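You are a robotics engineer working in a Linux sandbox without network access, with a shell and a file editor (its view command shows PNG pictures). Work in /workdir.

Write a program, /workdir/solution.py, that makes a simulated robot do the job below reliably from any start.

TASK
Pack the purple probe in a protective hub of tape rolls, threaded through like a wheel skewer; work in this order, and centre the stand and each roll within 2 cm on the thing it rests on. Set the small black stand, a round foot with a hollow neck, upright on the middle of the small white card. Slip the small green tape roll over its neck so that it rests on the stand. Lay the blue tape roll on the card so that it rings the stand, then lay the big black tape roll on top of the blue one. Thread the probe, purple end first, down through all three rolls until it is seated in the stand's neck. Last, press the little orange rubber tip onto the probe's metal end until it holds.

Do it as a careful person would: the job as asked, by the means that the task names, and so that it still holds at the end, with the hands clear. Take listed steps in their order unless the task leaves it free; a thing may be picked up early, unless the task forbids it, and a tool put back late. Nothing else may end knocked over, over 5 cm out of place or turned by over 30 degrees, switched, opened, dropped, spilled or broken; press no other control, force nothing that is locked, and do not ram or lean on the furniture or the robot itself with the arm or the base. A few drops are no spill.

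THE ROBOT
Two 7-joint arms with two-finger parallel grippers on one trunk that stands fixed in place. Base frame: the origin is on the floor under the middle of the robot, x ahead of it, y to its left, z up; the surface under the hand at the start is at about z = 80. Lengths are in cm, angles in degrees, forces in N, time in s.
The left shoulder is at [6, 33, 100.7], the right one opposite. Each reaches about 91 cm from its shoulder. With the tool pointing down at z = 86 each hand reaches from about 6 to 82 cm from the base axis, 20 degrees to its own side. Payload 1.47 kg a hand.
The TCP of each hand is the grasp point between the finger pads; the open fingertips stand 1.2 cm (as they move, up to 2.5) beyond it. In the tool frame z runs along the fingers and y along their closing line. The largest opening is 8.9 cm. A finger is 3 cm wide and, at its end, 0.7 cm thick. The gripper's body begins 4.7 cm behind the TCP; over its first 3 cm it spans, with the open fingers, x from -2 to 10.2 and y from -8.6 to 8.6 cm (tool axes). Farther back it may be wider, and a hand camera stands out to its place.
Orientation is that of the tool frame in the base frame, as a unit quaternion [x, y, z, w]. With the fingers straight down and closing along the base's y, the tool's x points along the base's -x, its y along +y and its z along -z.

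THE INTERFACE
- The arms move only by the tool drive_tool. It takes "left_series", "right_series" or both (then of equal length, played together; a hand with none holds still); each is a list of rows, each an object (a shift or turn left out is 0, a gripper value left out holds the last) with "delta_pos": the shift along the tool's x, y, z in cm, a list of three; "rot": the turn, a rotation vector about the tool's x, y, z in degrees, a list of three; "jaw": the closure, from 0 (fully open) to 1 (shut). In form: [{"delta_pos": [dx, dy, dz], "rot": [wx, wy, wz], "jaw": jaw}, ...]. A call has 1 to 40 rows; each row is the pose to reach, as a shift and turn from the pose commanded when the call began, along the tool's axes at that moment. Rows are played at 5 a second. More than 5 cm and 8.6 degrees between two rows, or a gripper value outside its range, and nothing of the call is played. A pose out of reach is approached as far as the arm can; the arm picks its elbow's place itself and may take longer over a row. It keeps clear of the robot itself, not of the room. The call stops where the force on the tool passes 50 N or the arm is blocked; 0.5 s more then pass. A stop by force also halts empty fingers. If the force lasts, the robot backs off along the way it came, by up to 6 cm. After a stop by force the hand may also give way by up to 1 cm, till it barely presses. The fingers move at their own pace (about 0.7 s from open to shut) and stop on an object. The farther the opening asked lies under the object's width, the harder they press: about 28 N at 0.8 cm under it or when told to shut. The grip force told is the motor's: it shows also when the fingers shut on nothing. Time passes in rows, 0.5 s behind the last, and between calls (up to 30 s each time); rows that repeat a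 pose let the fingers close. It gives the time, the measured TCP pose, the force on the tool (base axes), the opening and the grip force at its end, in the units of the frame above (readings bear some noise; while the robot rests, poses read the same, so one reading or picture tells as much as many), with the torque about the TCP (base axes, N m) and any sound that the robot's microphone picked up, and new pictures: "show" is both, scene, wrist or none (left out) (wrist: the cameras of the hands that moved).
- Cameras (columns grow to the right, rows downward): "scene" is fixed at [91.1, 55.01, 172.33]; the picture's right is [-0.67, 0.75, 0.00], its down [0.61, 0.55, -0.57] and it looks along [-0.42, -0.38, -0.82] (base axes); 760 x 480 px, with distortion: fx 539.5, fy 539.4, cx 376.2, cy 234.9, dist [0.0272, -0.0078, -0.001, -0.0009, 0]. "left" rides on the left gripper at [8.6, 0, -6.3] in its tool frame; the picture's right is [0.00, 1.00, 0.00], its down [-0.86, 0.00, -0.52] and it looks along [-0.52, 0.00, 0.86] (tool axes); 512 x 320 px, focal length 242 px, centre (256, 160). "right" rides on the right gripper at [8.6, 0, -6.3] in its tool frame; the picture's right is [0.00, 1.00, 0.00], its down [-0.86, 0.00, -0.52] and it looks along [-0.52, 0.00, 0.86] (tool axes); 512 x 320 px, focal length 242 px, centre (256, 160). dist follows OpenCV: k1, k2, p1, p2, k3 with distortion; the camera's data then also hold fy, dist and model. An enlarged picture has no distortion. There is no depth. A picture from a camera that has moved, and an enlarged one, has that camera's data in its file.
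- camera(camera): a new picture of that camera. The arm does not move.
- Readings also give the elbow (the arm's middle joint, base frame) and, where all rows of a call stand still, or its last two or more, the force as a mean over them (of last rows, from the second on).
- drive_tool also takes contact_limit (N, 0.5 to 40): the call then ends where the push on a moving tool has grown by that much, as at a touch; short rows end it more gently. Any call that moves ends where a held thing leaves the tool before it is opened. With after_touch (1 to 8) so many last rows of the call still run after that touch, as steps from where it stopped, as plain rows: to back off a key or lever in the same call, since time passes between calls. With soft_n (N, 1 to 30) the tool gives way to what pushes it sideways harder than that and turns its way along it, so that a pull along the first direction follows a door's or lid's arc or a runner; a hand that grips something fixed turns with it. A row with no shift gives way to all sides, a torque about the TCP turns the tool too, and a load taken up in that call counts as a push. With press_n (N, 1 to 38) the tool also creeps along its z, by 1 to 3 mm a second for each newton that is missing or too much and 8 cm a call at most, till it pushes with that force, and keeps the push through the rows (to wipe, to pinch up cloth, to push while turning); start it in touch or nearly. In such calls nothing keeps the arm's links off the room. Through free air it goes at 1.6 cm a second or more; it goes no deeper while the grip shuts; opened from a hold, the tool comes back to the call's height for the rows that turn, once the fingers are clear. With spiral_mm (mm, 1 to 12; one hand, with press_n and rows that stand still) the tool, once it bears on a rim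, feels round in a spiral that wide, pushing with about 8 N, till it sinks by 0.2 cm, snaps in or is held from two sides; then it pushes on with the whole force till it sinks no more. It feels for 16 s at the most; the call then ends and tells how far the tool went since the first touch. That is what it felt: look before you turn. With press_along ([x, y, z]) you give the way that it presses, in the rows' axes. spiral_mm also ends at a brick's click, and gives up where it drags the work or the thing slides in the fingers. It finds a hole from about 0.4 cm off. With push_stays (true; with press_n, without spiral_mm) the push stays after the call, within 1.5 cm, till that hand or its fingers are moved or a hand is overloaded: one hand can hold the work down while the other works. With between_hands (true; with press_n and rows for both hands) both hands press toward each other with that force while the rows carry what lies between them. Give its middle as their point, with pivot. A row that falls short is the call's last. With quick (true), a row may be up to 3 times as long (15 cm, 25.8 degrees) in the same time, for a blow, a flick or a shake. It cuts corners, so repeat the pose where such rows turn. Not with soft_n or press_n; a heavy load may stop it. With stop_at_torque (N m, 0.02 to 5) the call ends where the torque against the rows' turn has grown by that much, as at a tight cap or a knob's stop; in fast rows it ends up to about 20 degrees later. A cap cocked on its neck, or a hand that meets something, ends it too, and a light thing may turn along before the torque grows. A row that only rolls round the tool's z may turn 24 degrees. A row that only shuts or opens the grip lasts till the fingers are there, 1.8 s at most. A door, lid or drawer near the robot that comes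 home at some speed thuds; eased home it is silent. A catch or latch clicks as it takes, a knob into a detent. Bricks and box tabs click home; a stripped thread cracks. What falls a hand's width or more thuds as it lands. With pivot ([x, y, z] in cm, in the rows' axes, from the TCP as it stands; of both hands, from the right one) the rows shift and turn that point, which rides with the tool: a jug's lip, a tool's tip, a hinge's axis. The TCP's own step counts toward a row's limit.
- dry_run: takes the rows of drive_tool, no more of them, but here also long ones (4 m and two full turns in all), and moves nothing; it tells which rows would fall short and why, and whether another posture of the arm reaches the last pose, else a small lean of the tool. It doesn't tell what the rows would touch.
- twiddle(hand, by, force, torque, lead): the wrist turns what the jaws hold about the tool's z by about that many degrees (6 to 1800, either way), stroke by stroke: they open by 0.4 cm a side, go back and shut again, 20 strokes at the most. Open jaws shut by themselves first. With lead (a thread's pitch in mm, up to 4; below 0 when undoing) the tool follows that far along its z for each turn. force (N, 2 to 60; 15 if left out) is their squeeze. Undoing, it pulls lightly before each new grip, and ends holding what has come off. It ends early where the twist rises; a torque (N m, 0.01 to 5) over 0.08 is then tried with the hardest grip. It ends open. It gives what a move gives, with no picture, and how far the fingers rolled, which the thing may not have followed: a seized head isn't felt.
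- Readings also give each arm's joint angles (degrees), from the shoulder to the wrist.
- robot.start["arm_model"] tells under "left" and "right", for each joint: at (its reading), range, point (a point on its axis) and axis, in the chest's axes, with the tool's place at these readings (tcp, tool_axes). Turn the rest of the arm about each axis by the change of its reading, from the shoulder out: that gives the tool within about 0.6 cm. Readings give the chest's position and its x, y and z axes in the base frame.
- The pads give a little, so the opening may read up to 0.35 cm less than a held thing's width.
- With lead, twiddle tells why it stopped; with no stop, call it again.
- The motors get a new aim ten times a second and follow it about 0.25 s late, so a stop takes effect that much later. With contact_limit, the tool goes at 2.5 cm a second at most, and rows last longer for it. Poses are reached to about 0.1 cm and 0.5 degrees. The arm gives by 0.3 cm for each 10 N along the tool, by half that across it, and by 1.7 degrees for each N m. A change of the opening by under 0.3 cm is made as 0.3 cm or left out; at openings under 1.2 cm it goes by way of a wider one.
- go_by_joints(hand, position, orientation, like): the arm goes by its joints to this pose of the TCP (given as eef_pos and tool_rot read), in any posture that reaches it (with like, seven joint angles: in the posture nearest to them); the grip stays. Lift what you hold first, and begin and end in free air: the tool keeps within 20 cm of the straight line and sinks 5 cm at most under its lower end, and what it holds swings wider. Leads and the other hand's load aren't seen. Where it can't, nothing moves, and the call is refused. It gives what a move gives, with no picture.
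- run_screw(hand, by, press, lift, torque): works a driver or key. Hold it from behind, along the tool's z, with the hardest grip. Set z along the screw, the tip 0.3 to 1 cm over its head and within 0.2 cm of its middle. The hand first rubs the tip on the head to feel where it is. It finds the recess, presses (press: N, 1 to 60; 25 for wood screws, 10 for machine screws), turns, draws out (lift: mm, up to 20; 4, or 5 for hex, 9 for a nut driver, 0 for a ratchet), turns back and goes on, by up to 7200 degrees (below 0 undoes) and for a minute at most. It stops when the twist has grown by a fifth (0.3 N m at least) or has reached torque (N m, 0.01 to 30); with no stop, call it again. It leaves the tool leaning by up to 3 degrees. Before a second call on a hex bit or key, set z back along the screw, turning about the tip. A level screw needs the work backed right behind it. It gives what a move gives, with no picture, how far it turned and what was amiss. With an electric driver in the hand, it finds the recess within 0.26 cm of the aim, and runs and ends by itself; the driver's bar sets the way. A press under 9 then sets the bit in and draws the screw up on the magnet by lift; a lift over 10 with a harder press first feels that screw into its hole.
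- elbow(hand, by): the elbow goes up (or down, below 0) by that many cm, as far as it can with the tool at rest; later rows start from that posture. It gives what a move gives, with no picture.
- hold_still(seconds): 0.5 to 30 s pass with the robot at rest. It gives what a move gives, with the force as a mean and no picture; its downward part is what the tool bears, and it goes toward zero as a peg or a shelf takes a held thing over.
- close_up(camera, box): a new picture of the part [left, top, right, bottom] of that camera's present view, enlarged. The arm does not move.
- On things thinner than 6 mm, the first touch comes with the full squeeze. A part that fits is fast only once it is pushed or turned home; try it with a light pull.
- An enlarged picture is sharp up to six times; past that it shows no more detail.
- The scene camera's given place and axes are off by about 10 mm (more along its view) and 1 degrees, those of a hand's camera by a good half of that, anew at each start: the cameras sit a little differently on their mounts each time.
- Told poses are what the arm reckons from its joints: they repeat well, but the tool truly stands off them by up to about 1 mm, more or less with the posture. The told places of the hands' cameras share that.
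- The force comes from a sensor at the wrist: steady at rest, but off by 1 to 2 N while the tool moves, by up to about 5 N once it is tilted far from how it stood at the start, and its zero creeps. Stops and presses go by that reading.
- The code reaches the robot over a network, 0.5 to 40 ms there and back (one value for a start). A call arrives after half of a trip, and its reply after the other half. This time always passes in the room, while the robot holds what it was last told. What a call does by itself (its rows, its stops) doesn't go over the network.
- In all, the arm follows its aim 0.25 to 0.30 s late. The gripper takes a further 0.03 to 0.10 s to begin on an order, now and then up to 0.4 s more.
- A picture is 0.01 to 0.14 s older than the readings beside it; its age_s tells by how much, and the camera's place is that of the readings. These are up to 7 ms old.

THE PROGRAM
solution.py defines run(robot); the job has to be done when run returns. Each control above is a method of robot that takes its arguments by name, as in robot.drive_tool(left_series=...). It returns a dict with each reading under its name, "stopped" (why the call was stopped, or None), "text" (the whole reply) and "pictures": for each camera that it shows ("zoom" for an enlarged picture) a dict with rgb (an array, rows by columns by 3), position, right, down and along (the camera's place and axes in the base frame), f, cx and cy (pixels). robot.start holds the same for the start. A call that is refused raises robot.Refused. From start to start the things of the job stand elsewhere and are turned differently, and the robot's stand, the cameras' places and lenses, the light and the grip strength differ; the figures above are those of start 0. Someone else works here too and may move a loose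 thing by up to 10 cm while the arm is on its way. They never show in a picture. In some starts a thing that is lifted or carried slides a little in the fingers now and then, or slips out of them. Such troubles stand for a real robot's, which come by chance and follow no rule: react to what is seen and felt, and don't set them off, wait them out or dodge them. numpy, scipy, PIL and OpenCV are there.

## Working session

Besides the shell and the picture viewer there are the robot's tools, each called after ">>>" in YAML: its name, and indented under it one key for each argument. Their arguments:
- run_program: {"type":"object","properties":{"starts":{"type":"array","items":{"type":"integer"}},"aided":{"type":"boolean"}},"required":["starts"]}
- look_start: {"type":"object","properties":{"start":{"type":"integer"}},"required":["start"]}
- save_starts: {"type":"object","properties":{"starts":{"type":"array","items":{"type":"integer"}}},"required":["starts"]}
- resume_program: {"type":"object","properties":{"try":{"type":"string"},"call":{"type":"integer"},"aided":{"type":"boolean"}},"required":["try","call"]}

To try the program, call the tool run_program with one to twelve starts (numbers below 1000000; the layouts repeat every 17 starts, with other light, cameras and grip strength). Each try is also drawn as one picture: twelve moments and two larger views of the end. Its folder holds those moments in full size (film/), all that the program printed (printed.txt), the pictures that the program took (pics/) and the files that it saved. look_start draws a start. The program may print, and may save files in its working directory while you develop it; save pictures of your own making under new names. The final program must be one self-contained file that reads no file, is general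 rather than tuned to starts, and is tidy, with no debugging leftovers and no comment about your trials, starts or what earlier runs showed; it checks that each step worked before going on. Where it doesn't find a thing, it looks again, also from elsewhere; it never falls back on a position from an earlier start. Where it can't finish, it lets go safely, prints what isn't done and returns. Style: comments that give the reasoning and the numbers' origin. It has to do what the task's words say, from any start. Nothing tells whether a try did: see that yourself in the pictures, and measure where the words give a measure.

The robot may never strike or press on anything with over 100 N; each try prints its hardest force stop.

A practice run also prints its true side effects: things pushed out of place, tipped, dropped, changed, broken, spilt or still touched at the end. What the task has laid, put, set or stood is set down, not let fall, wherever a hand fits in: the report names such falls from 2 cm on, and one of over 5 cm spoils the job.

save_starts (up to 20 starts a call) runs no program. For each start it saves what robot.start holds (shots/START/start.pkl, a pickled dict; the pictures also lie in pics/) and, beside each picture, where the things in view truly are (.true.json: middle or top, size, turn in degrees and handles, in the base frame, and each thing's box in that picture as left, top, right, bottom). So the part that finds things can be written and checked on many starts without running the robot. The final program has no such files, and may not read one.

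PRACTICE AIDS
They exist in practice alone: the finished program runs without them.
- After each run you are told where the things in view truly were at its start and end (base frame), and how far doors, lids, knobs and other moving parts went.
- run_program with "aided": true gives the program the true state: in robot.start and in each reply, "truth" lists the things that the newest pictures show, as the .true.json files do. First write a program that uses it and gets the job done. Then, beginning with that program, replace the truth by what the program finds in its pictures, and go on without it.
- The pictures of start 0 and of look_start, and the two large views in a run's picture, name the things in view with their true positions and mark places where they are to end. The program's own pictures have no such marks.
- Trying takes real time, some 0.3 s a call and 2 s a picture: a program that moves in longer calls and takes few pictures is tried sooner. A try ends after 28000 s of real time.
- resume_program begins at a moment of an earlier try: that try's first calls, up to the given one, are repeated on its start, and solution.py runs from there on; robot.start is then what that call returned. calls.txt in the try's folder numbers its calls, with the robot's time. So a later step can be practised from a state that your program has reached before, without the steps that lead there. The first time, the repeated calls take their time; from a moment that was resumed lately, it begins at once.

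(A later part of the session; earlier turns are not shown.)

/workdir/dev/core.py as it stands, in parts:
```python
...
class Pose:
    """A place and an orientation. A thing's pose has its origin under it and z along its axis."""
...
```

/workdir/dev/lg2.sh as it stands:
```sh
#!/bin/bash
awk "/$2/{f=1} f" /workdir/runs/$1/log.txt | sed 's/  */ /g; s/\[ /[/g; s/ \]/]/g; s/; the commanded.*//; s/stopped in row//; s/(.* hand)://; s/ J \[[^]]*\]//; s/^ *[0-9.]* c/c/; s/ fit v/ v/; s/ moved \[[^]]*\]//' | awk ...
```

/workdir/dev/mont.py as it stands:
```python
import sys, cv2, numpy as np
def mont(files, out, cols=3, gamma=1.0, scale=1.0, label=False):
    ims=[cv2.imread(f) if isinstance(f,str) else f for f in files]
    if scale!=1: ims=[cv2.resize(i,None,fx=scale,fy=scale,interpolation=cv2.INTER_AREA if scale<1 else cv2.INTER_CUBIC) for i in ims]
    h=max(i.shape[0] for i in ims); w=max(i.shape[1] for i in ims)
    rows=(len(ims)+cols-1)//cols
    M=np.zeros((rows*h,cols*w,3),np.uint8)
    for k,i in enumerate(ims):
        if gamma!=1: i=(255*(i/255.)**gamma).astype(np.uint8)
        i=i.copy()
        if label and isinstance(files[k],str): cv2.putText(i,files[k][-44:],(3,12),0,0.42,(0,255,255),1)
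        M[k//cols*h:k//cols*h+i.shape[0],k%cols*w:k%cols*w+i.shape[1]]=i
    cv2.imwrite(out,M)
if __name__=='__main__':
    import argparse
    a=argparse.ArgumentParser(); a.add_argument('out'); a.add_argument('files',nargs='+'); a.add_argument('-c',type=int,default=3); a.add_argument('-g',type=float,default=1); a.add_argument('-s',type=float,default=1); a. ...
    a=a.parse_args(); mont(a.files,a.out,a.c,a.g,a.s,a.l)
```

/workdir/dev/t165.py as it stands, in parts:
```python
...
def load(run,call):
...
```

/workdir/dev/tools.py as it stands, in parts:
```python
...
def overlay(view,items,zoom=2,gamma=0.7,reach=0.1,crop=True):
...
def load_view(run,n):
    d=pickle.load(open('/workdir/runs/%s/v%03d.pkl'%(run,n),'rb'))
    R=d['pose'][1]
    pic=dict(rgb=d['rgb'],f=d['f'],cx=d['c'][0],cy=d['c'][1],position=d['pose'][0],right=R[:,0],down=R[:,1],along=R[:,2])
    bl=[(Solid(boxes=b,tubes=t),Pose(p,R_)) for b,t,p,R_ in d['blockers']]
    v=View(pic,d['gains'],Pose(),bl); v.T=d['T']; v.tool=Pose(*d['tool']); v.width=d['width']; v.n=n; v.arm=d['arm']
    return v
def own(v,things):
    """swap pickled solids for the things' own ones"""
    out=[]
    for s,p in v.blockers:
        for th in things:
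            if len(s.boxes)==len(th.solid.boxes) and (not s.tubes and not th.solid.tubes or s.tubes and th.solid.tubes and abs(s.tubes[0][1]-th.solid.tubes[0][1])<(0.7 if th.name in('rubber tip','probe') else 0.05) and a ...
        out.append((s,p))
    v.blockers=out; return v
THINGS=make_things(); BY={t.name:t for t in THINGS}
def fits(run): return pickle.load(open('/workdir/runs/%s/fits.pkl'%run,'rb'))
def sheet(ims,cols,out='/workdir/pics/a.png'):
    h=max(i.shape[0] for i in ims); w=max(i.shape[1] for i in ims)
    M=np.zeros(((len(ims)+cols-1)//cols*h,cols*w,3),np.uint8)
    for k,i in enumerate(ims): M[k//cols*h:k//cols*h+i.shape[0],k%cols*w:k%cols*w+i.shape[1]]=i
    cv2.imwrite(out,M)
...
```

>>> run_program:
  starts: [193,194,195,196,197,198,199,200,201,202,203,204]

```text
start 193: the program ran to its end; ended at 337 s after 170 calls; force stops 0; side effects: none; picture: runs/055_start193/film.png
truly, at the start (base frame, cm): probe stand middle [66.1, 2.2, 82.7], turned 19.0 degrees; test log card middle [44.3, -7.4, 80.0], turned -172.0 degrees; insulating tape middle [48.5, 12.3, 80.9], turned 50.0 degrees; masking tape middle [50.6, 27.4, 81.2], turned 67.0 degrees; duct tape middle [38.9, -46.9, 82.4], turned 93.0 degrees; touch probe middle [40.6, -15.0, 80.8], turned -90.0 degrees; probe stand well top [66.1, 2.2, 80.8], turned 19.0 degrees; rubber tip middle [58.0, -7.0, 81.1], turned -90.0 degrees; meter switch middle [66.3, -21.7, 85.7], turned to 60.0 degrees (shut 0.0, open 60.0); log button middle [63.7, -28.5, 85.2], slid to -0.0 (shut 0.0, open 0.4); tare button middle [67.5, -26.3, 85.2], slid to -0.0 (shut 0.0, open 0.4); plus jog button middle [64.2, 32.3, 85.6], slid to -0.0 (shut 0.0, open 0.4); clear button middle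 [67.5, -30.7, 85.2], slid to -0.0 (shut 0.0, open 0.4); stop knob middle [69.3, 29.9, 87.9], slid to 0.0 (shut 0.0, open 0.8); unit dial middle [66.3, -35.3, 85.7], turned to -40.0 degrees (shut -40.0, open 40.0); minus jog button middle [64.2, 36.3, 85.6], slid to -0.0 (shut 0.0, open 0.4)
truly, at the end (base frame, cm): probe stand middle [44.3, -7.5, 82.8], turned 17.0 degrees; test log card middle [44.3, -7.4, 80.0], turned -172.0 degrees; insulating tape middle [44.4, -7.7, 82.3], turned 50.0 degrees; masking tape middle [44.1, -7.2, 81.3], turned 65.0 degrees; duct tape middle [44.3, -7.1, 85.0], turned 101.0 degrees; touch probe middle [44.3, -7.6, 87.3], turned -37.0 degrees; go button middle [64.2, 48.7, 85.6], slid to -0.0 (shut 0.0, open 0.4); home button middle [64.2, 44.7, 85.6], slid to -0.0 (shut 0.0, open 0.4); sweep button middle [64.2, 40.7, 85.6], slid to -0.0 (shut 0.0, open 0.4); minus jog button middle [64.2, 36.3, 85.6], slid to -0.0 (shut 0.0, open 0.4); 100 g test weight middle [64.0, -52.5, 82.6], turned -90.0 degrees; 50 g test weight middle [64.0, -49.1, 82.2], turned -90.0 degrees; 20 g test weight middle [64.0, -46.3, 81.9], turned -90.0 degrees; 200 g test weight middle [64.0, -56.5, 83.1], turned -90.0 degrees; weight block middle [64.0, -51.9, 80.8], turned -90.0 degrees; plus jog button middle [64.2, 32.3, 85.6], slid to -0.0 (shut 0.0, open 0.4)
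truly, parts that move: meter switch turns from 0 (shut) to 60 (open) degrees: 60 at the start, 60 to 60 on the way, 60 at the end; log button slides from 0 (shut) to 4 (open) mm: -0 at the start, -0 to -0 on the way, -0 at the end; tare button slides from 0 (shut) to 4 (open) mm: -0 at the start, -0 to -0 on the way, -0 at the end; plus jog button slides from 0 (shut) to 4 (open) mm: -0 at the start, -0 to -0 on the way, -0 at the end; clear button slides from 0 (shut) to 4 (open) mm: -0 at the start, -0 to -0 on the way, -0 at the end; stop knob slides from 0 (shut) to 8 (open) mm: 0 at the start, 0 to 0 on the way, 0 at the end; unit dial turns from -40 (shut) to 40 (open) degrees: -40 at the start, -40 to -40 on the way, -40 at the end; minus jog button slides from 0 (shut) to 4 (open) mm: -0 at the start, -0 to -0 on the way, -0 at the end
set the stand on the card: done
slip the green roll over its neck: done
lay the blue roll round the stand: done
lay the black roll on the blue one: done
seat the probe in the neck: done
press the rubber tip onto the probe: done
All steps are done.

start 194: the program ran to its end; ended at 315 s after 167 calls; force stops 0; side effects: none; picture: runs/055_start194/film.png
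truly, at the start (base frame, cm): probe stand middle [62.0, 6.7, 82.7], turned 70.0 degrees; test log card middle [41.4, -2.7, 80.0], turned -73.0 degrees; insulating tape middle [46.2, 16.0, 80.9], turned -137.0 degrees; masking tape middle [44.0, 35.7, 81.2], turned 147.0 degrees; duct tape middle [50.1, -46.1, 82.4], turned -144.0 degrees; touch probe middle [40.6, -20.0, 80.8], turned -90.0 degrees; probe stand well top [62.0, 6.7, 80.8], turned 70.0 degrees; rubber tip middle [58.0, -12.0, 81.1], turned -90.0 degrees; meter switch middle [66.3, -26.7, 85.7], turned to 60.0 degrees (shut 0.0, open 60.0); log button middle [63.7, -33.5, 85.2], slid to -0.0 (shut 0.0, open 0.4); plus jog button middle [64.2, 27.3, 85.6], slid to -0.0 (shut 0.0, open 0.4); minus jog button middle [64.2, 31.3, 85.6], slid to -0.0 (shut 0.0, open 0.4); tare button middle [67.5, -31.3, 85.2], slid to -0.0 (shut 0.0, open 0.4); stop knob middle [69.3, 24.9, 87.9], slid to 0.0 (shut 0.0, open 0.8); sweep button middle [64.2, 35.7, 85.6], slid to -0.0 (shut 0.0, open 0.4); clear button middle [67.5, -35.7, 85.2], slid to -0.0 (shut 0.0, open 0.4)
truly, at the end (base frame, cm): probe stand middle [41.5, -2.6, 82.8], turned 75.0 degrees; test log card middle [41.4, -2.7, 80.0], turned -73.0 degrees; insulating tape middle [41.2, -2.4, 82.3], turned -139.0 degrees; masking tape middle [41.6, -2.9, 81.3], turned 138.0 degrees; duct tape middle [41.6, -2.8, 85.0], turned -139.0 degrees; touch probe middle [41.3, -2.6, 87.3], turned -60.0 degrees; go button middle [64.2, 43.7, 85.6], slid to -0.0 (shut 0.0, open 0.4); home button middle [64.2, 39.7, 85.6], slid to -0.0 (shut 0.0, open 0.4); sweep button middle [64.2, 35.7, 85.6], slid to -0.0 (shut 0.0, open 0.4); 20 g test weight middle [64.0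, -51.3, 81.9], turned -90.0 degrees; 50 g test weight middle [64.0, -54.1, 82.2], turned -90.0 degrees; log button middle [63.7, -33.5, 85.2], slid to -0.0 (shut 0.0, open 0.4); unit dial middle [66.3, -40.3, 85.7], turned to -40.0 degrees (shut -40.0, open 40.0); 100 g test weight middle [64.0, -57.5, 82.6], turned -90.0 degrees; minus jog button middle [64.2, 31.3, 85.6], slid to -0.0 (shut 0.0, open 0.4); 200 g test weight middle [64.0, -61.5, 83.1], turned -90.0 degrees
truly, parts that move: meter switch turns from 0 (shut) to 60 (open) degrees: 60 at the start, 60 to 60 on the way, 60 at the end; log button slides from 0 (shut) to 4 (open) mm: -0 at the start, -0 to -0 on the way, -0 at the end; plus jog button slides from 0 (shut) to 4 (open) mm: -0 at the start, -0 to -0 on the way, -0 at the end; minus jog button slides from 0 (shut) to 4 (open) mm: -0 at the start, -0 to -0 on the way, -0 at the end; tare button slides from 0 (shut) to 4 (open) mm: -0 at the start, -0 to -0 on the way, -0 at the end; stop knob slides from 0 (shut) to 8 (open) mm: 0 at the start, 0 to 0 on the way, 0 at the end; sweep button slides from 0 (shut) to 4 (open) mm: -0 at the start, -0 to -0 on the way, -0 at the end; clear button slides from 0 (shut) to 4 (open) mm: -0 at the start, -0 to -0 on the way, -0 at the end
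set the stand on the card: done
slip the green roll over its neck: done
lay the blue roll round the stand: done
lay the black roll on the blue one: done
seat the probe in the neck: done
press the rubber tip onto the probe: done
All steps are done.

start 195: the program ran to its end; ended at 359 s after 183 calls; force stops 0; side effects: none; picture: runs/055_start195/film.png
truly, at the start (base frame, cm): probe stand middle [75.1, -7.0, 82.7], turned 80.0 degrees; test log card middle [56.0, 23.0, 80.0], turned 97.0 degrees; insulating tape middle [56.2, 12.5, 80.9], turned -169.0 degrees; masking tape middle [51.2, 43.7, 81.2], turned 15.0 degrees; duct tape middle [53.8, -44.5, 82.4], turned -139.0 degrees; touch probe middle [50.6, -10.0, 80.8], turned -90.0 degrees; probe stand well top [75.1, -7.0, 80.8], turned 80.0 degrees; rubber tip middle [68.0, -2.0, 81.1], turned -90.0 degrees; plus jog button middle [74.2, 37.3, 85.6], slid to -0.0 (shut 0.0, open 0.4); log button middle [73.7, -23.5, 85.2], slid to -0.0 (shut 0.0, open 0.4); meter switch middle [76.3, -16.7, 85.7], turned to 60.0 degrees (shut 0.0, open 60.0); minus jog button middle [74.2, 41.3, 85.6], slid to -0.0 (shut 0.0, open 0.4)
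truly, at the end (base frame, cm): probe stand middle [56.0, 22.8, 82.8], turned 111.0 degrees; test log card middle [56.0, 23.0, 80.0], turned 97.0 degrees; insulating tape middle [56.2, 22.8, 82.3], turned -172.0 degrees; masking tape middle [55.7, 22.6, 81.3], turned 14.0 degrees; duct tape middle [55.9, 22.7, 85.0], turned -76.0 degrees; touch probe middle [55.9, 22.7, 87.3], turned -161.0 degrees; probe stand well top [56.0, 22.8, 80.9], turned 111.0 degrees; rubber tip middle [55.9, 22.7, 93.8], turned -89.0 degrees
truly, parts that move: plus jog button slides from 0 (shut) to 4 (open) mm: -0 at the start, -0 to -0 on the way, -0 at the end; log button slides from 0 (shut) to 4 (open) mm: -0 at the start, -0 to -0 on the way, -0 at the end; meter switch turns from 0 (shut) to 60 (open) degrees: 60 at the start, 60 to 60 on the way, 60 at the end; minus jog button slides from 0 (shut) to 4 (open) mm: -0 at the start, -0 to -0 on the way, -0 at the end; stop knob slides from 0 (shut) to 8 (open) mm: 0 at the start, 0 to 0 on the way, 0 at the end; angle dial turns from -120 (shut) to 120 (open) degrees: 120 at the start, 120 to 120 on the way, 120 at the end; turntable turns from 0 (shut) to 90 (open) degrees: 90 at the start, 90 to 90 on the way, 90 at the end; force plate slides from 0 (shut) to 0 (open) mm: -0 at the start, -0 to -0 on the way, -0 at the end
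set the stand on the card: done
slip the green roll over its neck: done
lay the blue roll round the stand: done
lay the black roll on the blue one: done
seat the probe in the neck: done
press the rubber tip onto the probe: done
All steps are done.

start 196: the program ran to its end; ended at 432 s after 214 calls; force stops 0; side effects: none; picture: runs/055_start196/film.png
truly, at the start (base frame, cm): probe stand middle [66.8, 2.8, 82.7], turned -78.0 degrees; test log card middle [44.8, 9.9, 80.0], turned 121.0 degrees; insulating tape middle [53.6, 37.5, 80.9], turned -33.0 degrees; masking tape middle [38.4, 48.5, 81.2], turned 101.0 degrees; duct tape middle [50.0, -43.6, 82.4], turned 119.0 degrees; touch probe middle [40.6, -15.0, 80.8], turned -90.0 degrees; probe stand well top [66.8, 2.8, 80.8], turned -78.0 degrees; plus jog button middle [64.2, 32.3, 85.6], slid to -0.0 (shut 0.0, open 0.4); rubber tip middle [58.0, -7.0, 81.1], turned -90.0 degrees; minus jog button middle [64.2, 36.3, 85.6], slid to -0.0 (shut 0.0, open 0.4); stop knob middle [69.3, 29.9, 87.9], slid to 0.0 (shut 0.0, open 0.8); sweep button middle [64.2, 40.7, 85.6], slid to -0.0 (shut 0.0, open 0.4); home button middle [64.2, 44.7, 85.6], slid to -0.0 (shut 0.0, open 0.4); meter switch middle [66.3, -21.7, 85.7], turned to 60.0 degrees (shut 0.0, open 60.0); speed dial middle [68.9, 42.3, 86.1], turned to 40.0 degrees (shut -40.0, open 40.0); go button middle [64.2, 48.7, 85.6], slid to -0.0 (shut 0.0, open 0.4)
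truly, at the end (base frame, cm): probe stand middle [44.6, 9.8, 82.8], turned -70.0 degrees; test log card middle [44.8, 9.9, 80.0], turned 121.0 degrees; insulating tape middle [44.3, 9.7, 82.3], turned -74.0 degrees; masking tape middle [45.0, 9.9, 81.3], turned 100.0 degrees; duct tape middle [44.8, 9.9, 85.0], turned 125.0 degrees; touch probe middle [44.5, 9.7, 87.3], turned -45.0 degrees; go button middle [64.2, 48.7, 85.6], slid to -0.0 (shut 0.0, open 0.4); home button middle [64.2, 44.7, 85.6], slid to -0.0 (shut 0.0, open 0.4); sweep button middle [64.2, 40.7, 85.6], slid to -0.0 (shut 0.0, open 0.4); minus jog button middle [64.2, 36.3, 85.6], slid to -0.0 (shut 0.0, open 0.4); 100 g test weight middle [64.0, -52.5, 82.6], turned -90.0 degrees; 50 g test weight middle [64.0, -49.1, 82.2], turned -90.0 degrees; 20 g test weight middle [64.0, -46.3, 81.9], turned -90.0 degrees; 200 g test weight middle [64.0, -56.5, 83.1], turned -90.0 degrees; rubber tip middle [44.5, 9.7, 93.8], turned -98.0 degrees; weight block middle [64.0, -51.9, 80.8], turned -90.0 degrees
truly, parts that move: plus jog button slides from 0 (shut) to 4 (open) mm: -0 at the start, -0 to -0 on the way, -0 at the end; minus jog button slides from 0 (shut) to 4 (open) mm: -0 at the start, -0 to -0 on the way, -0 at the end; stop knob slides from 0 (shut) to 8 (open) mm: 0 at the start, 0 to 0 on the way, 0 at the end; sweep button slides from 0 (shut) to 4 (open) mm: -0 at the start, -0 to -0 on the way, -0 at the end; home button slides from 0 (shut) to 4 (open) mm: -0 at the start, -0 to -0 on the way, -0 at the end; meter switch turns from 0 (shut) to 60 (open) degrees: 60 at the start, 60 to 60 on the way, 60 at the end; speed dial turns from -40 (shut) to 40 (open) degrees: 40 at the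 start, 40 to 40 on the way, 40 at the end; go button slides from 0 (shut) to 4 (open) mm: -0 at the start, -0 to -0 on the way, -0 at the end
set the stand on the card: done
slip the green roll over its neck: done
lay the blue roll round the stand: done
lay the black roll on the blue one: done
seat the probe in the neck: done
press the rubber tip onto the probe: done
All steps are done.

start 197: the program ran to its end; ended at 322 s after 164 calls; force stops 0; side effects: none; picture: runs/055_start197/film.png
truly, at the start (base frame, cm): probe stand middle [69.1, -4.1, 82.7], turned -85.0 degrees; test log card middle [50.0, 6.7, 80.0], turned 163.0 degrees; insulating tape middle [61.0, 24.1, 80.9], turned 175.0 degrees; masking tape middle [60.4, 39.8, 81.2], turned -41.0 degrees; duct tape middle [45.3, -28.6, 82.4], turned 91.0 degrees; touch probe middle [45.6, -10.0, 80.8], turned -90.0 degrees; probe stand well top [69.1, -4.1, 80.8], turned -85.0 degrees; log button middle [68.7, -23.5, 85.2], slid to -0.0 (shut 0.0, open 0.4); rubber tip middle [63.0, -2.0, 81.1], turned -90.0 degrees; meter switch middle [71.3, -16.7, 85.7], turned to 60.0 degrees (shut 0.0, open 60.0)
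truly, at the end (base frame, cm): probe stand middle [50.1, 6.6, 82.8], turned -85.0 degrees; test log card middle [50.1, 6.7, 80.0], turned 163.0 degrees; insulating tape middle [50.2, 6.6, 82.3], turned 171.0 degrees; masking tape middle [49.8, 6.7, 81.3], turned -46.0 degrees; duct tape middle [50.2, 6.7, 85.0], turned 83.0 degrees; touch probe middle [50.0, 6.7, 87.3], turned -46.0 degrees; probe stand well top [50.1, 6.6, 80.9], turned -85.0 degrees
truly, parts that move: log button slides from 0 (shut) to 4 (open) mm: -0 at the start, -0 to -0 on the way, -0 at the end; meter switch turns from 0 (shut) to 60 (open) degrees: 60 at the start, 60 to 60 on the way, 60 at the end; turntable turns from 0 (shut) to 90 (open) degrees: 90 at the start, 90 to 90 on the way, 90 at the end; force plate slides from 0 (shut) to 0 (open) mm: -0 at the start, -0 to -0 on the way, -0 at the end; stop knob slides from 0 (shut) to 8 (open) mm: 0 at the start, 0 to 0 on the way, 0 at the end; plus jog button slides from 0 (shut) to 4 (open) mm: -0 at the start, -0 to -0 on the way, -0 at the end; tare button slides from 0 (shut) to 4 (open) mm: -0 at the start, -0 to -0 on the way, -0 at the end; minus jog button slides from 0 (shut) to 4 (open) mm: -0 at the start, -0 to -0 on the way, -0 at the end
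set the stand on the card: done
slip the green roll over its neck: done
lay the blue roll round the stand: done
lay the black roll on the blue one: done
seat the probe in the neck: done
press the rubber tip onto the probe: done
All steps are done.

start 198: the program ran to its end; ended at 337 s after 172 calls; force stops 0; side effects: none; picture: runs/055_start198/film.png
truly, at the start (base frame, cm): probe stand middle [65.4, 11.2, 82.7], turned 25.0 degrees; test log card middle [49.3, 12.9, 80.0], turned 113.0 degrees; insulating tape middle [51.7, 27.4, 80.9], turned 19.0 degrees; masking tape middle [54.6, 41.7, 81.2], turned -151.0 degrees; duct tape middle [43.0, -26.0, 82.4], turned -174.0 degrees; touch probe middle [45.6, -15.0, 80.8], turned -90.0 degrees; probe stand well top [65.4, 11.2, 80.8], turned 25.0 degrees; rubber tip middle [63.0, -7.0, 81.1], turned -90.0 degrees; meter switch middle [71.3, -21.7, 85.7], turned to 60.0 degrees (shut 0.0, open 60.0); log button middle [68.7, -28.5, 85.2], slid to -0.0 (shut 0.0, open 0.4); tare button middle [72.5, -26.3, 85.2], slid to -0.0 (shut 0.0, open 0.4); plus jog button middle [69.2, 32.3, 85.6], slid to -0.0 (shut 0.0, open 0.4); clear button middle [72.5, -30.7, 85.2], slid to -0.0 (shut 0.0, open 0.4); minus jog button middle [69.2, 36.3, 85.6], slid to -0.0 (shut 0.0, open 0.4); unit dial middle [71.3, -35.3, 85.7], turned to -40.0 degrees (shut -40.0, open 40.0); sweep button middle [69.2, 40.7, 85.6], slid to -0.0 (shut 0.0, open 0.4)
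truly, at the end (base frame, cm): probe stand middle [49.3, 12.9, 82.8], turned 21.0 degrees; test log card middle [49.3, 12.9, 80.0], turned 113.0 degrees; insulating tape middle [49.5, 13.0, 82.3], turned 22.0 degrees; masking tape middle [49.2, 12.9, 81.3], turned -151.0 degrees; duct tape middle [49.7, 13.2, 85.0], turned -173.0 degrees; touch probe middle [49.2, 12.8, 87.3], turned -45.0 degrees; rubber tip middle [49.2, 12.8, 93.8], turned -98.0 degrees
truly, parts that move: meter switch turns from 0 (shut) to 60 (open) degrees: 60 at the start, 60 to 60 on the way, 60 at the end; log button slides from 0 (shut) to 4 (open) mm: -0 at the start, -0 to -0 on the way, -0 at the end; tare button slides from 0 (shut) to 4 (open) mm: -0 at the start, -0 to -0 on the way, -0 at the end; plus jog button slides from 0 (shut) to 4 (open) mm: -0 at the start, -0 to -0 on the way, -0 at the end; clear button slides from 0 (shut) to 4 (open) mm: -0 at the start, -0 to -0 on the way, -0 at the end; minus jog button slides from 0 (shut) to 4 (open) mm: -0 at the start, -0 to -0 on the way, -0 at the end; unit dial turns from -40 (shut) to 40 (open) degrees: -40 at the start, -40 to -40 on the way, -40 at the end; sweep button slides from 0 (shut) to 4 (open) mm: -0 at the start, -0 to -0 on the way, -0 at the end
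set the stand on the card: done
slip the green roll over its neck: done
lay the blue roll round the stand: done
lay the black roll on the blue one: done
seat the probe in the neck: done
press the rubber tip onto the probe: done
All steps are done.

start 199: the program ran to its end; ended at 317 s after 162 calls; force stops 0; side effects: none; picture: runs/055_start199/film.png
truly, at the start (base frame, cm): probe stand middle [67.3, 3.0, 82.7], turned -66.0 degrees; test log card middle [49.8, 12.8, 80.0], turned -133.0 degrees; insulating tape middle [65.0, 15.6, 80.9], turned -104.0 degrees; masking tape middle [53.7, 50.0, 81.2], turned 68.0 degrees; duct tape middle [54.4, -41.6, 82.4], turned -105.0 degrees; touch probe middle [50.6, -15.0, 80.8], turned -90.0 degrees; probe stand well top [67.3, 3.0, 80.8], turned -66.0 degrees; rubber tip middle [68.0, -7.0, 81.1], turned -90.0 degrees
truly, at the end (base frame, cm): probe stand middle [49.9, 12.8, 82.8], turned -73.0 degrees; test log card middle [49.8, 12.8, 80.0], turned -133.0 degrees; insulating tape middle [50.1, 12.9, 82.3], turned -102.0 degrees; masking tape middle [49.7, 12.8, 81.3], turned 71.0 degrees; duct tape middle [50.0, 13.0, 85.0], turned -103.0 degrees; touch probe middle [49.7, 12.8, 87.3], turned -29.0 degrees; probe stand well top [49.9, 12.8, 80.9], turned -73.0 degrees; rubber tip middle [49.7, 12.8, 93.8], turned -84.0 degrees
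truly, parts that move: plus jog button slides from 0 (shut) to 4 (open) mm: -0 at the start, -0 to -0 on the way, -0 at the end; stop knob slides from 0 (shut) to 8 (open) mm: 0 at the start, 0 to 0 on the way, 0 at the end; minus jog button slides from 0 (shut) to 4 (open) mm: -0 at the start, -0 to -0 on the way, -0 at the end; sweep button slides from 0 (shut) to 4 (open) mm: -0 at the start, -0 to -0 on the way, -0 at the end; turntable turns from 0 (shut) to 90 (open) degrees: 90 at the start, 90 to 90 on the way, 90 at the end; home button slides from 0 (shut) to 4 (open) mm: -0 at the start, -0 to -0 on the way, -0 at the end; angle dial turns from -120 (shut) to 120 (open) degrees: 120 at the start, 120 to 120 on the way, 120 at the end; speed dial turns from -40 (shut) to 40 (open) degrees: 40 at the start, 40 to 40 on the way, 40 at the end
set the stand on the card: done
slip the green roll over its neck: done
lay the blue roll round the stand: done
lay the black roll on the blue one: done
seat the probe in the neck: done
press the rubber tip onto the probe: done
All steps are done.

start 200: the program ran to its end; ended at 378 s after 192 calls; force stops 0; side effects: none; picture: runs/055_start200/film.png
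truly, at the start (base frame, cm): probe stand middle [71.5, -0.3, 82.7], turned 135.0 degrees; test log card middle [53.0, -4.8, 80.0], turned 51.0 degrees; insulating tape middle [57.2, 11.3, 80.9], turned -84.0 degrees; masking tape middle [57.5, 42.7, 81.2], turned 77.0 degrees; duct tape middle [56.7, -39.1, 82.4], turned -18.0 degrees; touch probe middle [45.6, -20.0, 80.8], turned -90.0 degrees; probe stand well top [71.5, -0.3, 80.8], turned 135.0 degrees; rubber tip middle [63.0, -12.0, 81.1], turned -90.0 degrees; plus jog button middle [69.2, 27.3, 85.6], slid to -0.0 (shut 0.0, open 0.4)
truly, at the end (base frame, cm): probe stand middle [53.1, -5.1, 82.8], turned 138.0 degrees; test log card middle [53.0, -4.8, 80.0], turned 51.0 degrees; insulating tape middle [53.1, -5.4, 82.3], turned -88.0 degrees; masking tape middle [52.9, -4.8, 81.3], turned 74.0 degrees; duct tape middle [53.4, -4.8, 85.0], turned -22.0 degrees; touch probe middle [53.0, -4.9, 87.3], turned -27.0 degrees; probe stand well top [53.1, -5.1, 80.9], turned 138.0 degrees
truly, parts that move: plus jog button slides from 0 (shut) to 4 (open) mm: -0 at the start, -0 to -0 on the way, -0 at the end; stop knob slides from 0 (shut) to 8 (open) mm: 0 at the start, 0 to 0 on the way, 0 at the end; minus jog button slides from 0 (shut) to 4 (open) mm: -0 at the start, -0 to -0 on the way, -0 at the end; sweep button slides from 0 (shut) to 4 (open) mm: -0 at the start, -0 to -0 on the way, -0 at the end; home button slides from 0 (shut) to 4 (open) mm: -0 at the start, -0 to -0 on the way, -0 at the end; angle dial turns from -120 (shut) to 120 (open) degrees: 120 at the start, 120 to 120 on the way, 120 at the end; speed dial turns from -40 (shut) to 40 (open) degrees: 40 at the start,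 40 to 40 on the way, 40 at the end; go button slides from 0 (shut) to 4 (open) mm: -0 at the start, -0 to -0 on the way, -0 at the end
set the stand on the card: done
slip the green roll over its neck: done
the blue roll slipped out of the fingers; trying again
the blue roll slipped out of the fingers; trying again
lay the blue roll round the stand: done
lay the black roll on the blue one: done
seat the probe in the neck: done
press the rubber tip onto the probe: done
All steps are done.

start 201: the program ran to its end; ended at 340 s after 170 calls; force stops 0; side effects: none; picture: runs/055_start201/film.png
truly, at the start (base frame, cm): probe stand middle [70.4, 4.5, 82.7], turned -111.0 degrees; test log card middle [47.1, 4.8, 80.0], turned 170.0 degrees; insulating tape middle [57.9, 17.4, 80.9], turned -24.0 degrees; masking tape middle [54.3, 32.1, 81.2], turned -44.0 degrees; duct tape middle [52.1, -36.7, 82.4], turned 45.0 degrees; touch probe middle [45.6, -15.0, 80.8], turned -90.0 degrees; probe stand well top [70.4, 4.5, 80.8], turned -111.0 degrees; rubber tip middle [63.0, -7.0, 81.1], turned -90.0 degrees; meter switch middle [71.3, -21.7, 85.7], turned to 60.0 degrees (shut 0.0, open 60.0); log button middle [68.7, -28.5, 85.2], slid to -0.0 (shut 0.0, open 0.4); plus jog button middle [69.2, 32.3, 85.6], slid to -0.0 (shut 0.0, open 0.4)
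truly, at the end (base frame, cm): probe stand middle [47.2, 4.8, 82.8], turned -113.0 degrees; test log card middle [47.1, 4.8, 80.0], turned 170.0 degrees; insulating tape middle [47.4, 4.8, 82.3], turned -33.0 degrees; masking tape middle [47.2, 5.0, 81.3], turned -44.0 degrees; duct tape middle [47.4, 5.1, 85.0], turned 49.0 degrees; touch probe middle [47.1, 4.7, 87.3], turned -42.0 degrees; probe stand well top [47.2, 4.8, 80.9], turned -113.0 degrees
truly, parts that move: meter switch turns from 0 (shut) to 60 (open) degrees: 60 at the start, 60 to 60 on the way, 60 at the end; log button slides from 0 (shut) to 4 (open) mm: -0 at the start, -0 to -0 on the way, -0 at the end; plus jog button slides from 0 (shut) to 4 (open) mm: -0 at the start, -0 to -0 on the way, -0 at the end; turntable turns from 0 (shut) to 90 (open) degrees: 90 at the start, 90 to 90 on the way, 90 at the end; stop knob slides from 0 (shut) to 8 (open) mm: 0 at the start, 0 to 0 on the way, 0 at the end; force plate slides from 0 (shut) to 0 (open) mm: -0 at the start, -0 to -0 on the way, -0 at the end; minus jog button slides from 0 (shut) to 4 (open) mm: -0 at the start, -0 to -0 on the way, -0 at the end; sweep button slides from 0 (shut) to 4 (open) mm: -0 at the start, -0 to -0 on the way, -0 at the end
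set the stand on the card: done
slip the green roll over its neck: done
lay the blue roll round the stand: done
lay the black roll on the blue one: done
seat the probe in the neck: done
press the rubber tip onto the probe: done
All steps are done.

start 202: the program ran to its end; ended at 362 s after 173 calls; force stops 0; side effects: none; picture: runs/055_start202/film.png
truly, at the start (base frame, cm): probe stand middle [76.4, 7.5, 82.7], turned 11.0 degrees; test log card middle [50.7, 18.1, 80.0], turned 47.0 degrees; insulating tape middle [48.9, 3.0, 80.9], turned 66.0 degrees; masking tape middle [58.4, 36.5, 81.2], turned -29.0 degrees; duct tape middle [59.9, -44.7, 82.4], turned -157.0 degrees; touch probe middle [50.6, -15.0, 80.8], turned -90.0 degrees; probe stand well top [76.4, 7.5, 80.8], turned 11.0 degrees; plus jog button middle [74.2, 32.3, 85.6], slid to -0.0 (shut 0.0, open 0.4); minus jog button middle [74.2, 36.3, 85.6], slid to -0.0 (shut 0.0, open 0.4); stop knob middle [79.3, 29.9, 87.9], slid to 0.0 (shut 0.0, open 0.8); sweep button middle [74.2, 40.7, 85.6], slid to -0.0 (shut 0.0, open 0.4); home button middle [74.2, 44.7, 85.6], slid to -0.0 (shut 0.0, open 0.4); rubber tip middle [68.0, -7.0, 81.1], turned -90.0 degrees; speed dial middle [78.9, 42.3, 86.1], turned to 40.0 degrees (shut -40.0, open 40.0); go button middle [74.2, 48.7, 85.6], slid to -0.0 (shut 0.0, open 0.4)
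truly, at the end (base frame, cm): probe stand middle [50.8, 18.1, 82.8], turned 29.0 degrees; test log card middle [50.7, 18.1, 80.0], turned 47.0 degrees; insulating tape middle [51.0, 18.2, 82.3], turned 68.0 degrees; masking tape middle [50.6, 17.9, 81.3], turned -34.0 degrees; duct tape middle [50.7, 17.8, 85.0], turned -151.0 degrees; touch probe middle [50.6, 18.0, 87.3], turned -179.0 degrees; probe stand well top [50.8, 18.1, 80.9], turned 29.0 degrees; rubber tip middle [50.6, 18.0, 93.8], turned -23.0 degrees
truly, parts that move: plus jog button slides from 0 (shut) to 4 (open) mm: -0 at the start, -0 to -0 on the way, -0 at the end; minus jog button slides from 0 (shut) to 4 (open) mm: -0 at the start, -0 to -0 on the way, -0 at the end; stop knob slides from 0 (shut) to 8 (open) mm: 0 at the start, 0 to 0 on the way, 0 at the end; sweep button slides from 0 (shut) to 4 (open) mm: -0 at the start, -0 to -0 on the way, -0 at the end; home button slides from 0 (shut) to 4 (open) mm: -0 at the start, -0 to -0 on the way, -0 at the end; speed dial turns from -40 (shut) to 40 (open) degrees: 40 at the start, 40 to 40 on the way, 40 at the end; go button slides from 0 (shut) to 4 (open) mm: -0 at the start, -0 to -0 on the way, -0 at the end; angle dial turns from -120 (shut) to 120 (open) degrees: 120 at the start, 120 to 120 on the way, 120 at the end
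set the stand on the card: done
slip the green roll over its neck: done
lay the blue roll round the stand: done
lay the black roll on the blue one: done
seat the probe in the neck: done
press the rubber tip onto the probe: done
All steps are done.

start 203: the program ran to its end; ended at 339 s after 172 calls; force stops 0; side effects: none; picture: runs/055_start203/film.png
truly, at the start (base frame, cm): probe stand middle [75.1, 5.5, 82.7], turned -130.0 degrees; test log card middle [54.2, 17.6, 80.0], turned -113.0 degrees; insulating tape middle [64.6, 42.5, 80.9], turned 93.0 degrees; masking tape middle [68.7, 19.9, 81.2], turned 75.0 degrees; duct tape middle [53.0, -44.6, 82.4], turned 162.0 degrees; touch probe middle [50.6, -10.0, 80.8], turned -90.0 degrees; probe stand well top [75.1, 5.5, 80.8], turned -130.0 degrees; rubber tip middle [68.0, -2.0, 81.1], turned -90.0 degrees; plus jog button middle [74.2, 37.3, 85.6], slid to -0.0 (shut 0.0, open 0.4); log button middle [73.7, -23.5, 85.2], slid to -0.0 (shut 0.0, open 0.4); meter switch middle [76.3, -16.7, 85.7], turned to 60.0 degrees (shut 0.0, open 60.0); minus jog button middle [74.2, 41.3, 85.6], slid to -0.0 (shut 0.0, open 0.4)
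truly, at the end (base frame, cm): probe stand middle [54.3, 17.6, 82.8], turned -125.0 degrees; test log card middle [54.2, 17.6, 80.0], turned -113.0 degrees; insulating tape middle [54.6, 17.7, 82.3], turned 39.0 degrees; masking tape middle [54.0, 17.6, 81.3], turned 75.0 degrees; duct tape middle [54.3, 17.6, 85.0], turned -172.0 degrees; touch probe middle [54.2, 17.8, 87.3], turned -151.0 degrees; probe stand well top [54.3, 17.6, 80.9], turned -125.0 degrees; rubber tip middle [54.2, 17.8, 93.8], turned -39.0 degrees
truly, parts that move: plus jog button slides from 0 (shut) to 4 (open) mm: -0 at the start, -0 to -0 on the way, -0 at the end; log button slides from 0 (shut) to 4 (open) mm: -0 at the start, -0 to -0 on the way, -0 at the end; meter switch turns from 0 (shut) to 60 (open) degrees: 60 at the start, 60 to 60 on the way, 60 at the end; minus jog button slides from 0 (shut) to 4 (open) mm: -0 at the start, -0 to -0 on the way, -0 at the end; stop knob slides from 0 (shut) to 8 (open) mm: 0 at the start, 0 to 0 on the way, 0 at the end; sweep button slides from 0 (shut) to 4 (open) mm: -0 at the start, -0 to -0 on the way, -0 at the end; angle dial turns from -120 (shut) to 120 (open) degrees: 120 at the start, 120 to 120 on the way, 120 at the end; turntable turns from 0 (shut) to 90 (open) degrees: 90 at the start, 90 to 90 on the way, 90 at the end
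set the stand on the card: done
slip the green roll over its neck: done
lay the blue roll round the stand: done
lay the black roll on the blue one: done
seat the probe in the neck: done
press the rubber tip onto the probe: done
All steps are done.

start 204: the program ran to its end; ended at 308 s after 154 calls; force stops 0; side effects: none; picture: runs/055_start204/film.png
truly, at the start (base frame, cm): probe stand middle [69.8, 9.5, 82.7], turned -131.0 degrees; test log card middle [55.7, 7.7, 80.0], turned 77.0 degrees; insulating tape middle [49.7, 24.5, 80.9], turned 8.0 degrees; masking tape middle [60.2, 51.9, 81.2], turned -163.0 degrees; duct tape middle [45.9, -38.3, 82.4], turned 57.0 degrees; touch probe middle [45.6, -10.0, 80.8], turned -90.0 degrees; probe stand well top [69.8, 9.5, 80.8], turned -131.0 degrees; rubber tip middle [63.0, -2.0, 81.1], turned -90.0 degrees; meter switch middle [71.3, -16.7, 85.7], turned to 60.0 degrees (shut 0.0, open 60.0); log button middle [68.7, -23.5, 85.2], slid to -0.0 (shut 0.0, open 0.4); tare button middle [72.5, -21.3, 85.2], slid to -0.0 (shut 0.0, open 0.4)
truly, at the end (base frame, cm): probe stand middle [55.8, 7.7, 82.8], turned -124.0 degrees; test log card middle [55.7, 7.7, 80.0], turned 77.0 degrees; insulating tape middle [55.7, 8.0, 82.3], turned 11.0 degrees; masking tape middle [55.7, 7.4, 81.3], turned -160.0 degrees; duct tape middle [55.7, 7.4, 85.0], turned 60.0 degrees; touch probe middle [45.6, -10.0, 80.8], turned -90.0 degrees
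truly, parts that move: meter switch turns from 0 (shut) to 60 (open) degrees: 60 at the start, 60 to 60 on the way, 60 at the end; log button slides from 0 (shut) to 4 (open) mm: -0 at the start, -0 to -0 on the way, -0 at the end; tare button slides from 0 (shut) to 4 (open) mm: -0 at the start, -0 to -0 on the way, -0 at the end; turntable turns from 0 (shut) to 90 (open) degrees: 90 at the start, 90 to 90 on the way, 90 at the end; force plate slides from 0 (shut) to 0 (open) mm: -0 at the start, -0 to -0 on the way, -0 at the end; stop knob slides from 0 (shut) to 8 (open) mm: 0 at the start, 0 to 0 on the way, 0 at the end; plus jog button slides from 0 (shut) to 4 (open) mm: -0 at the start, -0 to -0 on the way, -0 at the end; minus jog button slides from 0 (shut) to 4 (open) mm: -0 at the start, -0 to -0 on the way, -0 at the end
set the stand on the card: done
slip the green roll over its neck: done
the blue roll slipped out of the fingers; trying again
lay the blue roll round the stand: done
lay the black roll on the blue one: done
Stopped: no hand gets at the probe.
Not done: seat the probe in the neck; press the rubber tip onto the probe.
```

```bash
cd /workdir; dev/lg2.sh 055_start204 "> pick probe" 60; ls runs/055_start204/state*; cd dev; python3 - <<'E'
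import pickle,numpy as np
np.set_printoptions(precision=2,suppress=True)
import glob
f=sorted(glob.glob('/workdir/runs/055_start204/state*'))[-1]
d=pickle.load(open(f,'rb'))
print(d['table'],d['knob'])
for t in d['things']: print(None if t is None else (t[0],t[1][:,2]))
E
grep -n "probe" /workdir/runs/055_start204/log.txt | head
```

```text
c142 > pick probe 
c142 > plan_grasp probe 
c142 grasp left [43.81 -10.03 83.01] 0.18049859710677651 [0. -18. -0.] 8.1 4.0 cpu 0.2
c143 mv r 6 [51.19 8.54 106.04] w 2.68 F [0.1 0.3 -0.2] 
c144 mv r 0 [29.93 -47.97 107.97] w 2.68 F [0.4 0.2 0.1] 
c145 mv l 27 [41.12 -10.05 90.9] w 2.64 F [0.4 0. -0.1] 
c146 mv l 2 [41.13 -10.05 90.9] w 3.93 F [0.3 0.2 0.] 
c147 v54 confirm probe q 0.82 [45.51 -9.84 80.8] tilt 90.0 
c147 v54 confirm probe q 0.81 [45.5 -9.84 80.8] tilt 90.0 
c147 v54 confirm probe q 0.82 [45.5 -9.84 80.8] tilt 90.0 
c147 v54 confirm probe q 0.81 [45.5 -9.84 80.8] tilt 90.0 
c147 v54 confirm probe q 0.82 [45.5 -9.84 80.8] tilt 90.0 
c147 v54 confirm probe q 0.82 [45.51 -9.84 80.8] tilt 90.0 
c147 v54 confirm probe q 0.94 [46.22 -9.83 80.12] tilt 92.0 
c147 v54 confirm probe q 0.68 [49.18 -9.83 80.8] tilt 90.0 
c148 mv l 7 contact=5 [43.72 -9.79 85.2] w 3.96 F [0.1 -0.1 0.1] 
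c149 v55 confirm probe q 0.87 [46.55 -9.81 80.13] tilt 92.0 
c149 v55 confirm probe q 0.95 [46. -9.84 80.49] tilt 91.0 
c149 v55 confirm probe q 0.67 [49.99 -9.84 80.26] tilt 88.0 
c149 > grab left probe 
c150 mv l 15 contact=5 [44.84 -9.93 82.68] w 3.96 F [0. 0.3 0.5]  14  TOUCH
c151 mv l 2 [44.83 -9.93 82.68] w 3.96 F [0.4 0. 0.3] 
c151 -> False
c152 mv l 9 [41.75 -9.88 91.08] w 3.93 F [0.1 0. -0.4] 
c152 > plan_grasp probe 
c152 < plan_grasp RAISED NoRoom('there is no room for the hand')
c152 < pick RAISED NoRoom('there is no room for the hand')
c152 > set_aside probe
c152 > pick probe
c152 > plan_grasp probe 
c152 < plan_grasp RAISED NoRoom('there is no room for the hand')
c152 < pick RAISED NoRoom('there is no room for the hand')
c152 < set_aside RAISED Stuck('no hand gets at the probe')
c153 mv l 8 [41.69 -9.85 106.03] w 3.96 F [0.4 -0.2 -0.5] 
c154 mv l 0 [29.86 48.09 107.99] w 3.96 F [-0.1 0.2 0.1] 
runs/055_start204/state_c055.pkl
runs/055_start204/state_c064.pkl
runs/055_start204/state_c072.pkl
runs/055_start204/state_c080.pkl
runs/055_start204/state_c089.pkl
runs/055_start204/state_c097.pkl
runs/055_start204/state_c102.pkl
runs/055_start204/state_c110.pkl
runs/055_start204/state_c121.pkl
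runs/055_start204/state_c131.pkl
runs/055_start204/state_c142.pkl
runs/055_start204/state_c152.pkl
80.01599906658696 [74.02 34.76 80.02]
(array([55.67,  7.79, 80.01]), array([ 0., -0.,  1.]))
(array([55.71,  7.82, 80.11]), array([ 0., -0.,  1.]))
(array([55.54,  7.74, 81.41]), array([-0., -0.,  1.]))
(array([55.59,  7.29, 80.11]), array([ 0., -0.,  1.]))
(array([55.59,  7.3 , 82.58]), array([ 0., -0.,  1.]))
(array([52.95, -9.85, 80.35]), array([-1.  ,  0.01, -0.03]))
(array([62.79, -1.97, 80.02]), array([ 0., -0.,  1.]))
43:  69.9 c43   fit v23 confirm probe q 0.97 [ 45.3  -10.03  80.81] tilt 90.0 moved [ 0.01  0.   -0.  ] 
44:  69.9 c43   fit v23 confirm probe q 0.95 [ 44.86 -10.78  79.95] tilt 87.8 moved [-0.43 -0.75 -0.86] 
45:  69.9 c43   fit v23 confirm probe q 0.95 [ 48.94 -10.01  80.81] tilt 90.0 moved [ 0.05  0.   -0.  ] 
213: 279.1 c142 > pick probe 
214: 279.1 c142 > plan_grasp probe 
220: 291.1 c147   fit v54 confirm probe q 0.82 [45.51 -9.84 80.8 ] tilt 90.0 moved [ 0.21  0.19 -0.  ] 
221: 291.1 c147   fit v54 confirm probe q 0.82 [45.51 -9.84 80.8 ] tilt 90.0 moved [-0.19  0.19 -0.01] 
222: 291.1 c147   fit v54 confirm probe q 0.81 [45.5  -9.84 80.8 ] tilt 90.0 moved [ 0.01 -0.15 -0.01] 
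223: 291.1 c147   fit v54 confirm probe q 0.82 [45.5  -9.84 80.8 ] tilt 90.0 moved [ 0.41 -0.15 -0.  ] 
224: 291.1 c147   fit v54 confirm probe q 0.81 [45.5  -9.84 80.8 ] tilt 90.0 moved [ 0.61  0.19 -0.  ] 
```

```bash
cd /workdir/dev; grep -n "mount" ../runs/055_start204/log.txt; python3 - <<'E'
from tools import *
R='055_start204'
v=own(load_view(R,54),THINGS); fs=[f for f in fits(R) if f['n']==54]
print([round(f['q'],2) for f in fs])
ims=[overlay(v,[(BY['probe'],Pose(*fs[k]['pose']))],zoom=2,crop=False,gamma=0.9) for k in (0,-2)]
sheet([i[:, 262:762] for i in ims],2)
E
```

```text
22:  29.5 c20    mount [-0.31  0.03  0.1 ] [-0.   -0.3  -0.08] table 80.02
32:  60.3 c35    mount [0.12 0.12 0.77] [ 0.08  0.   -0.06] table 80.02
[0.82, 0.82, 0.81, 0.82, 0.81, 0.82, 0.82, 0.94, 0.68]
```

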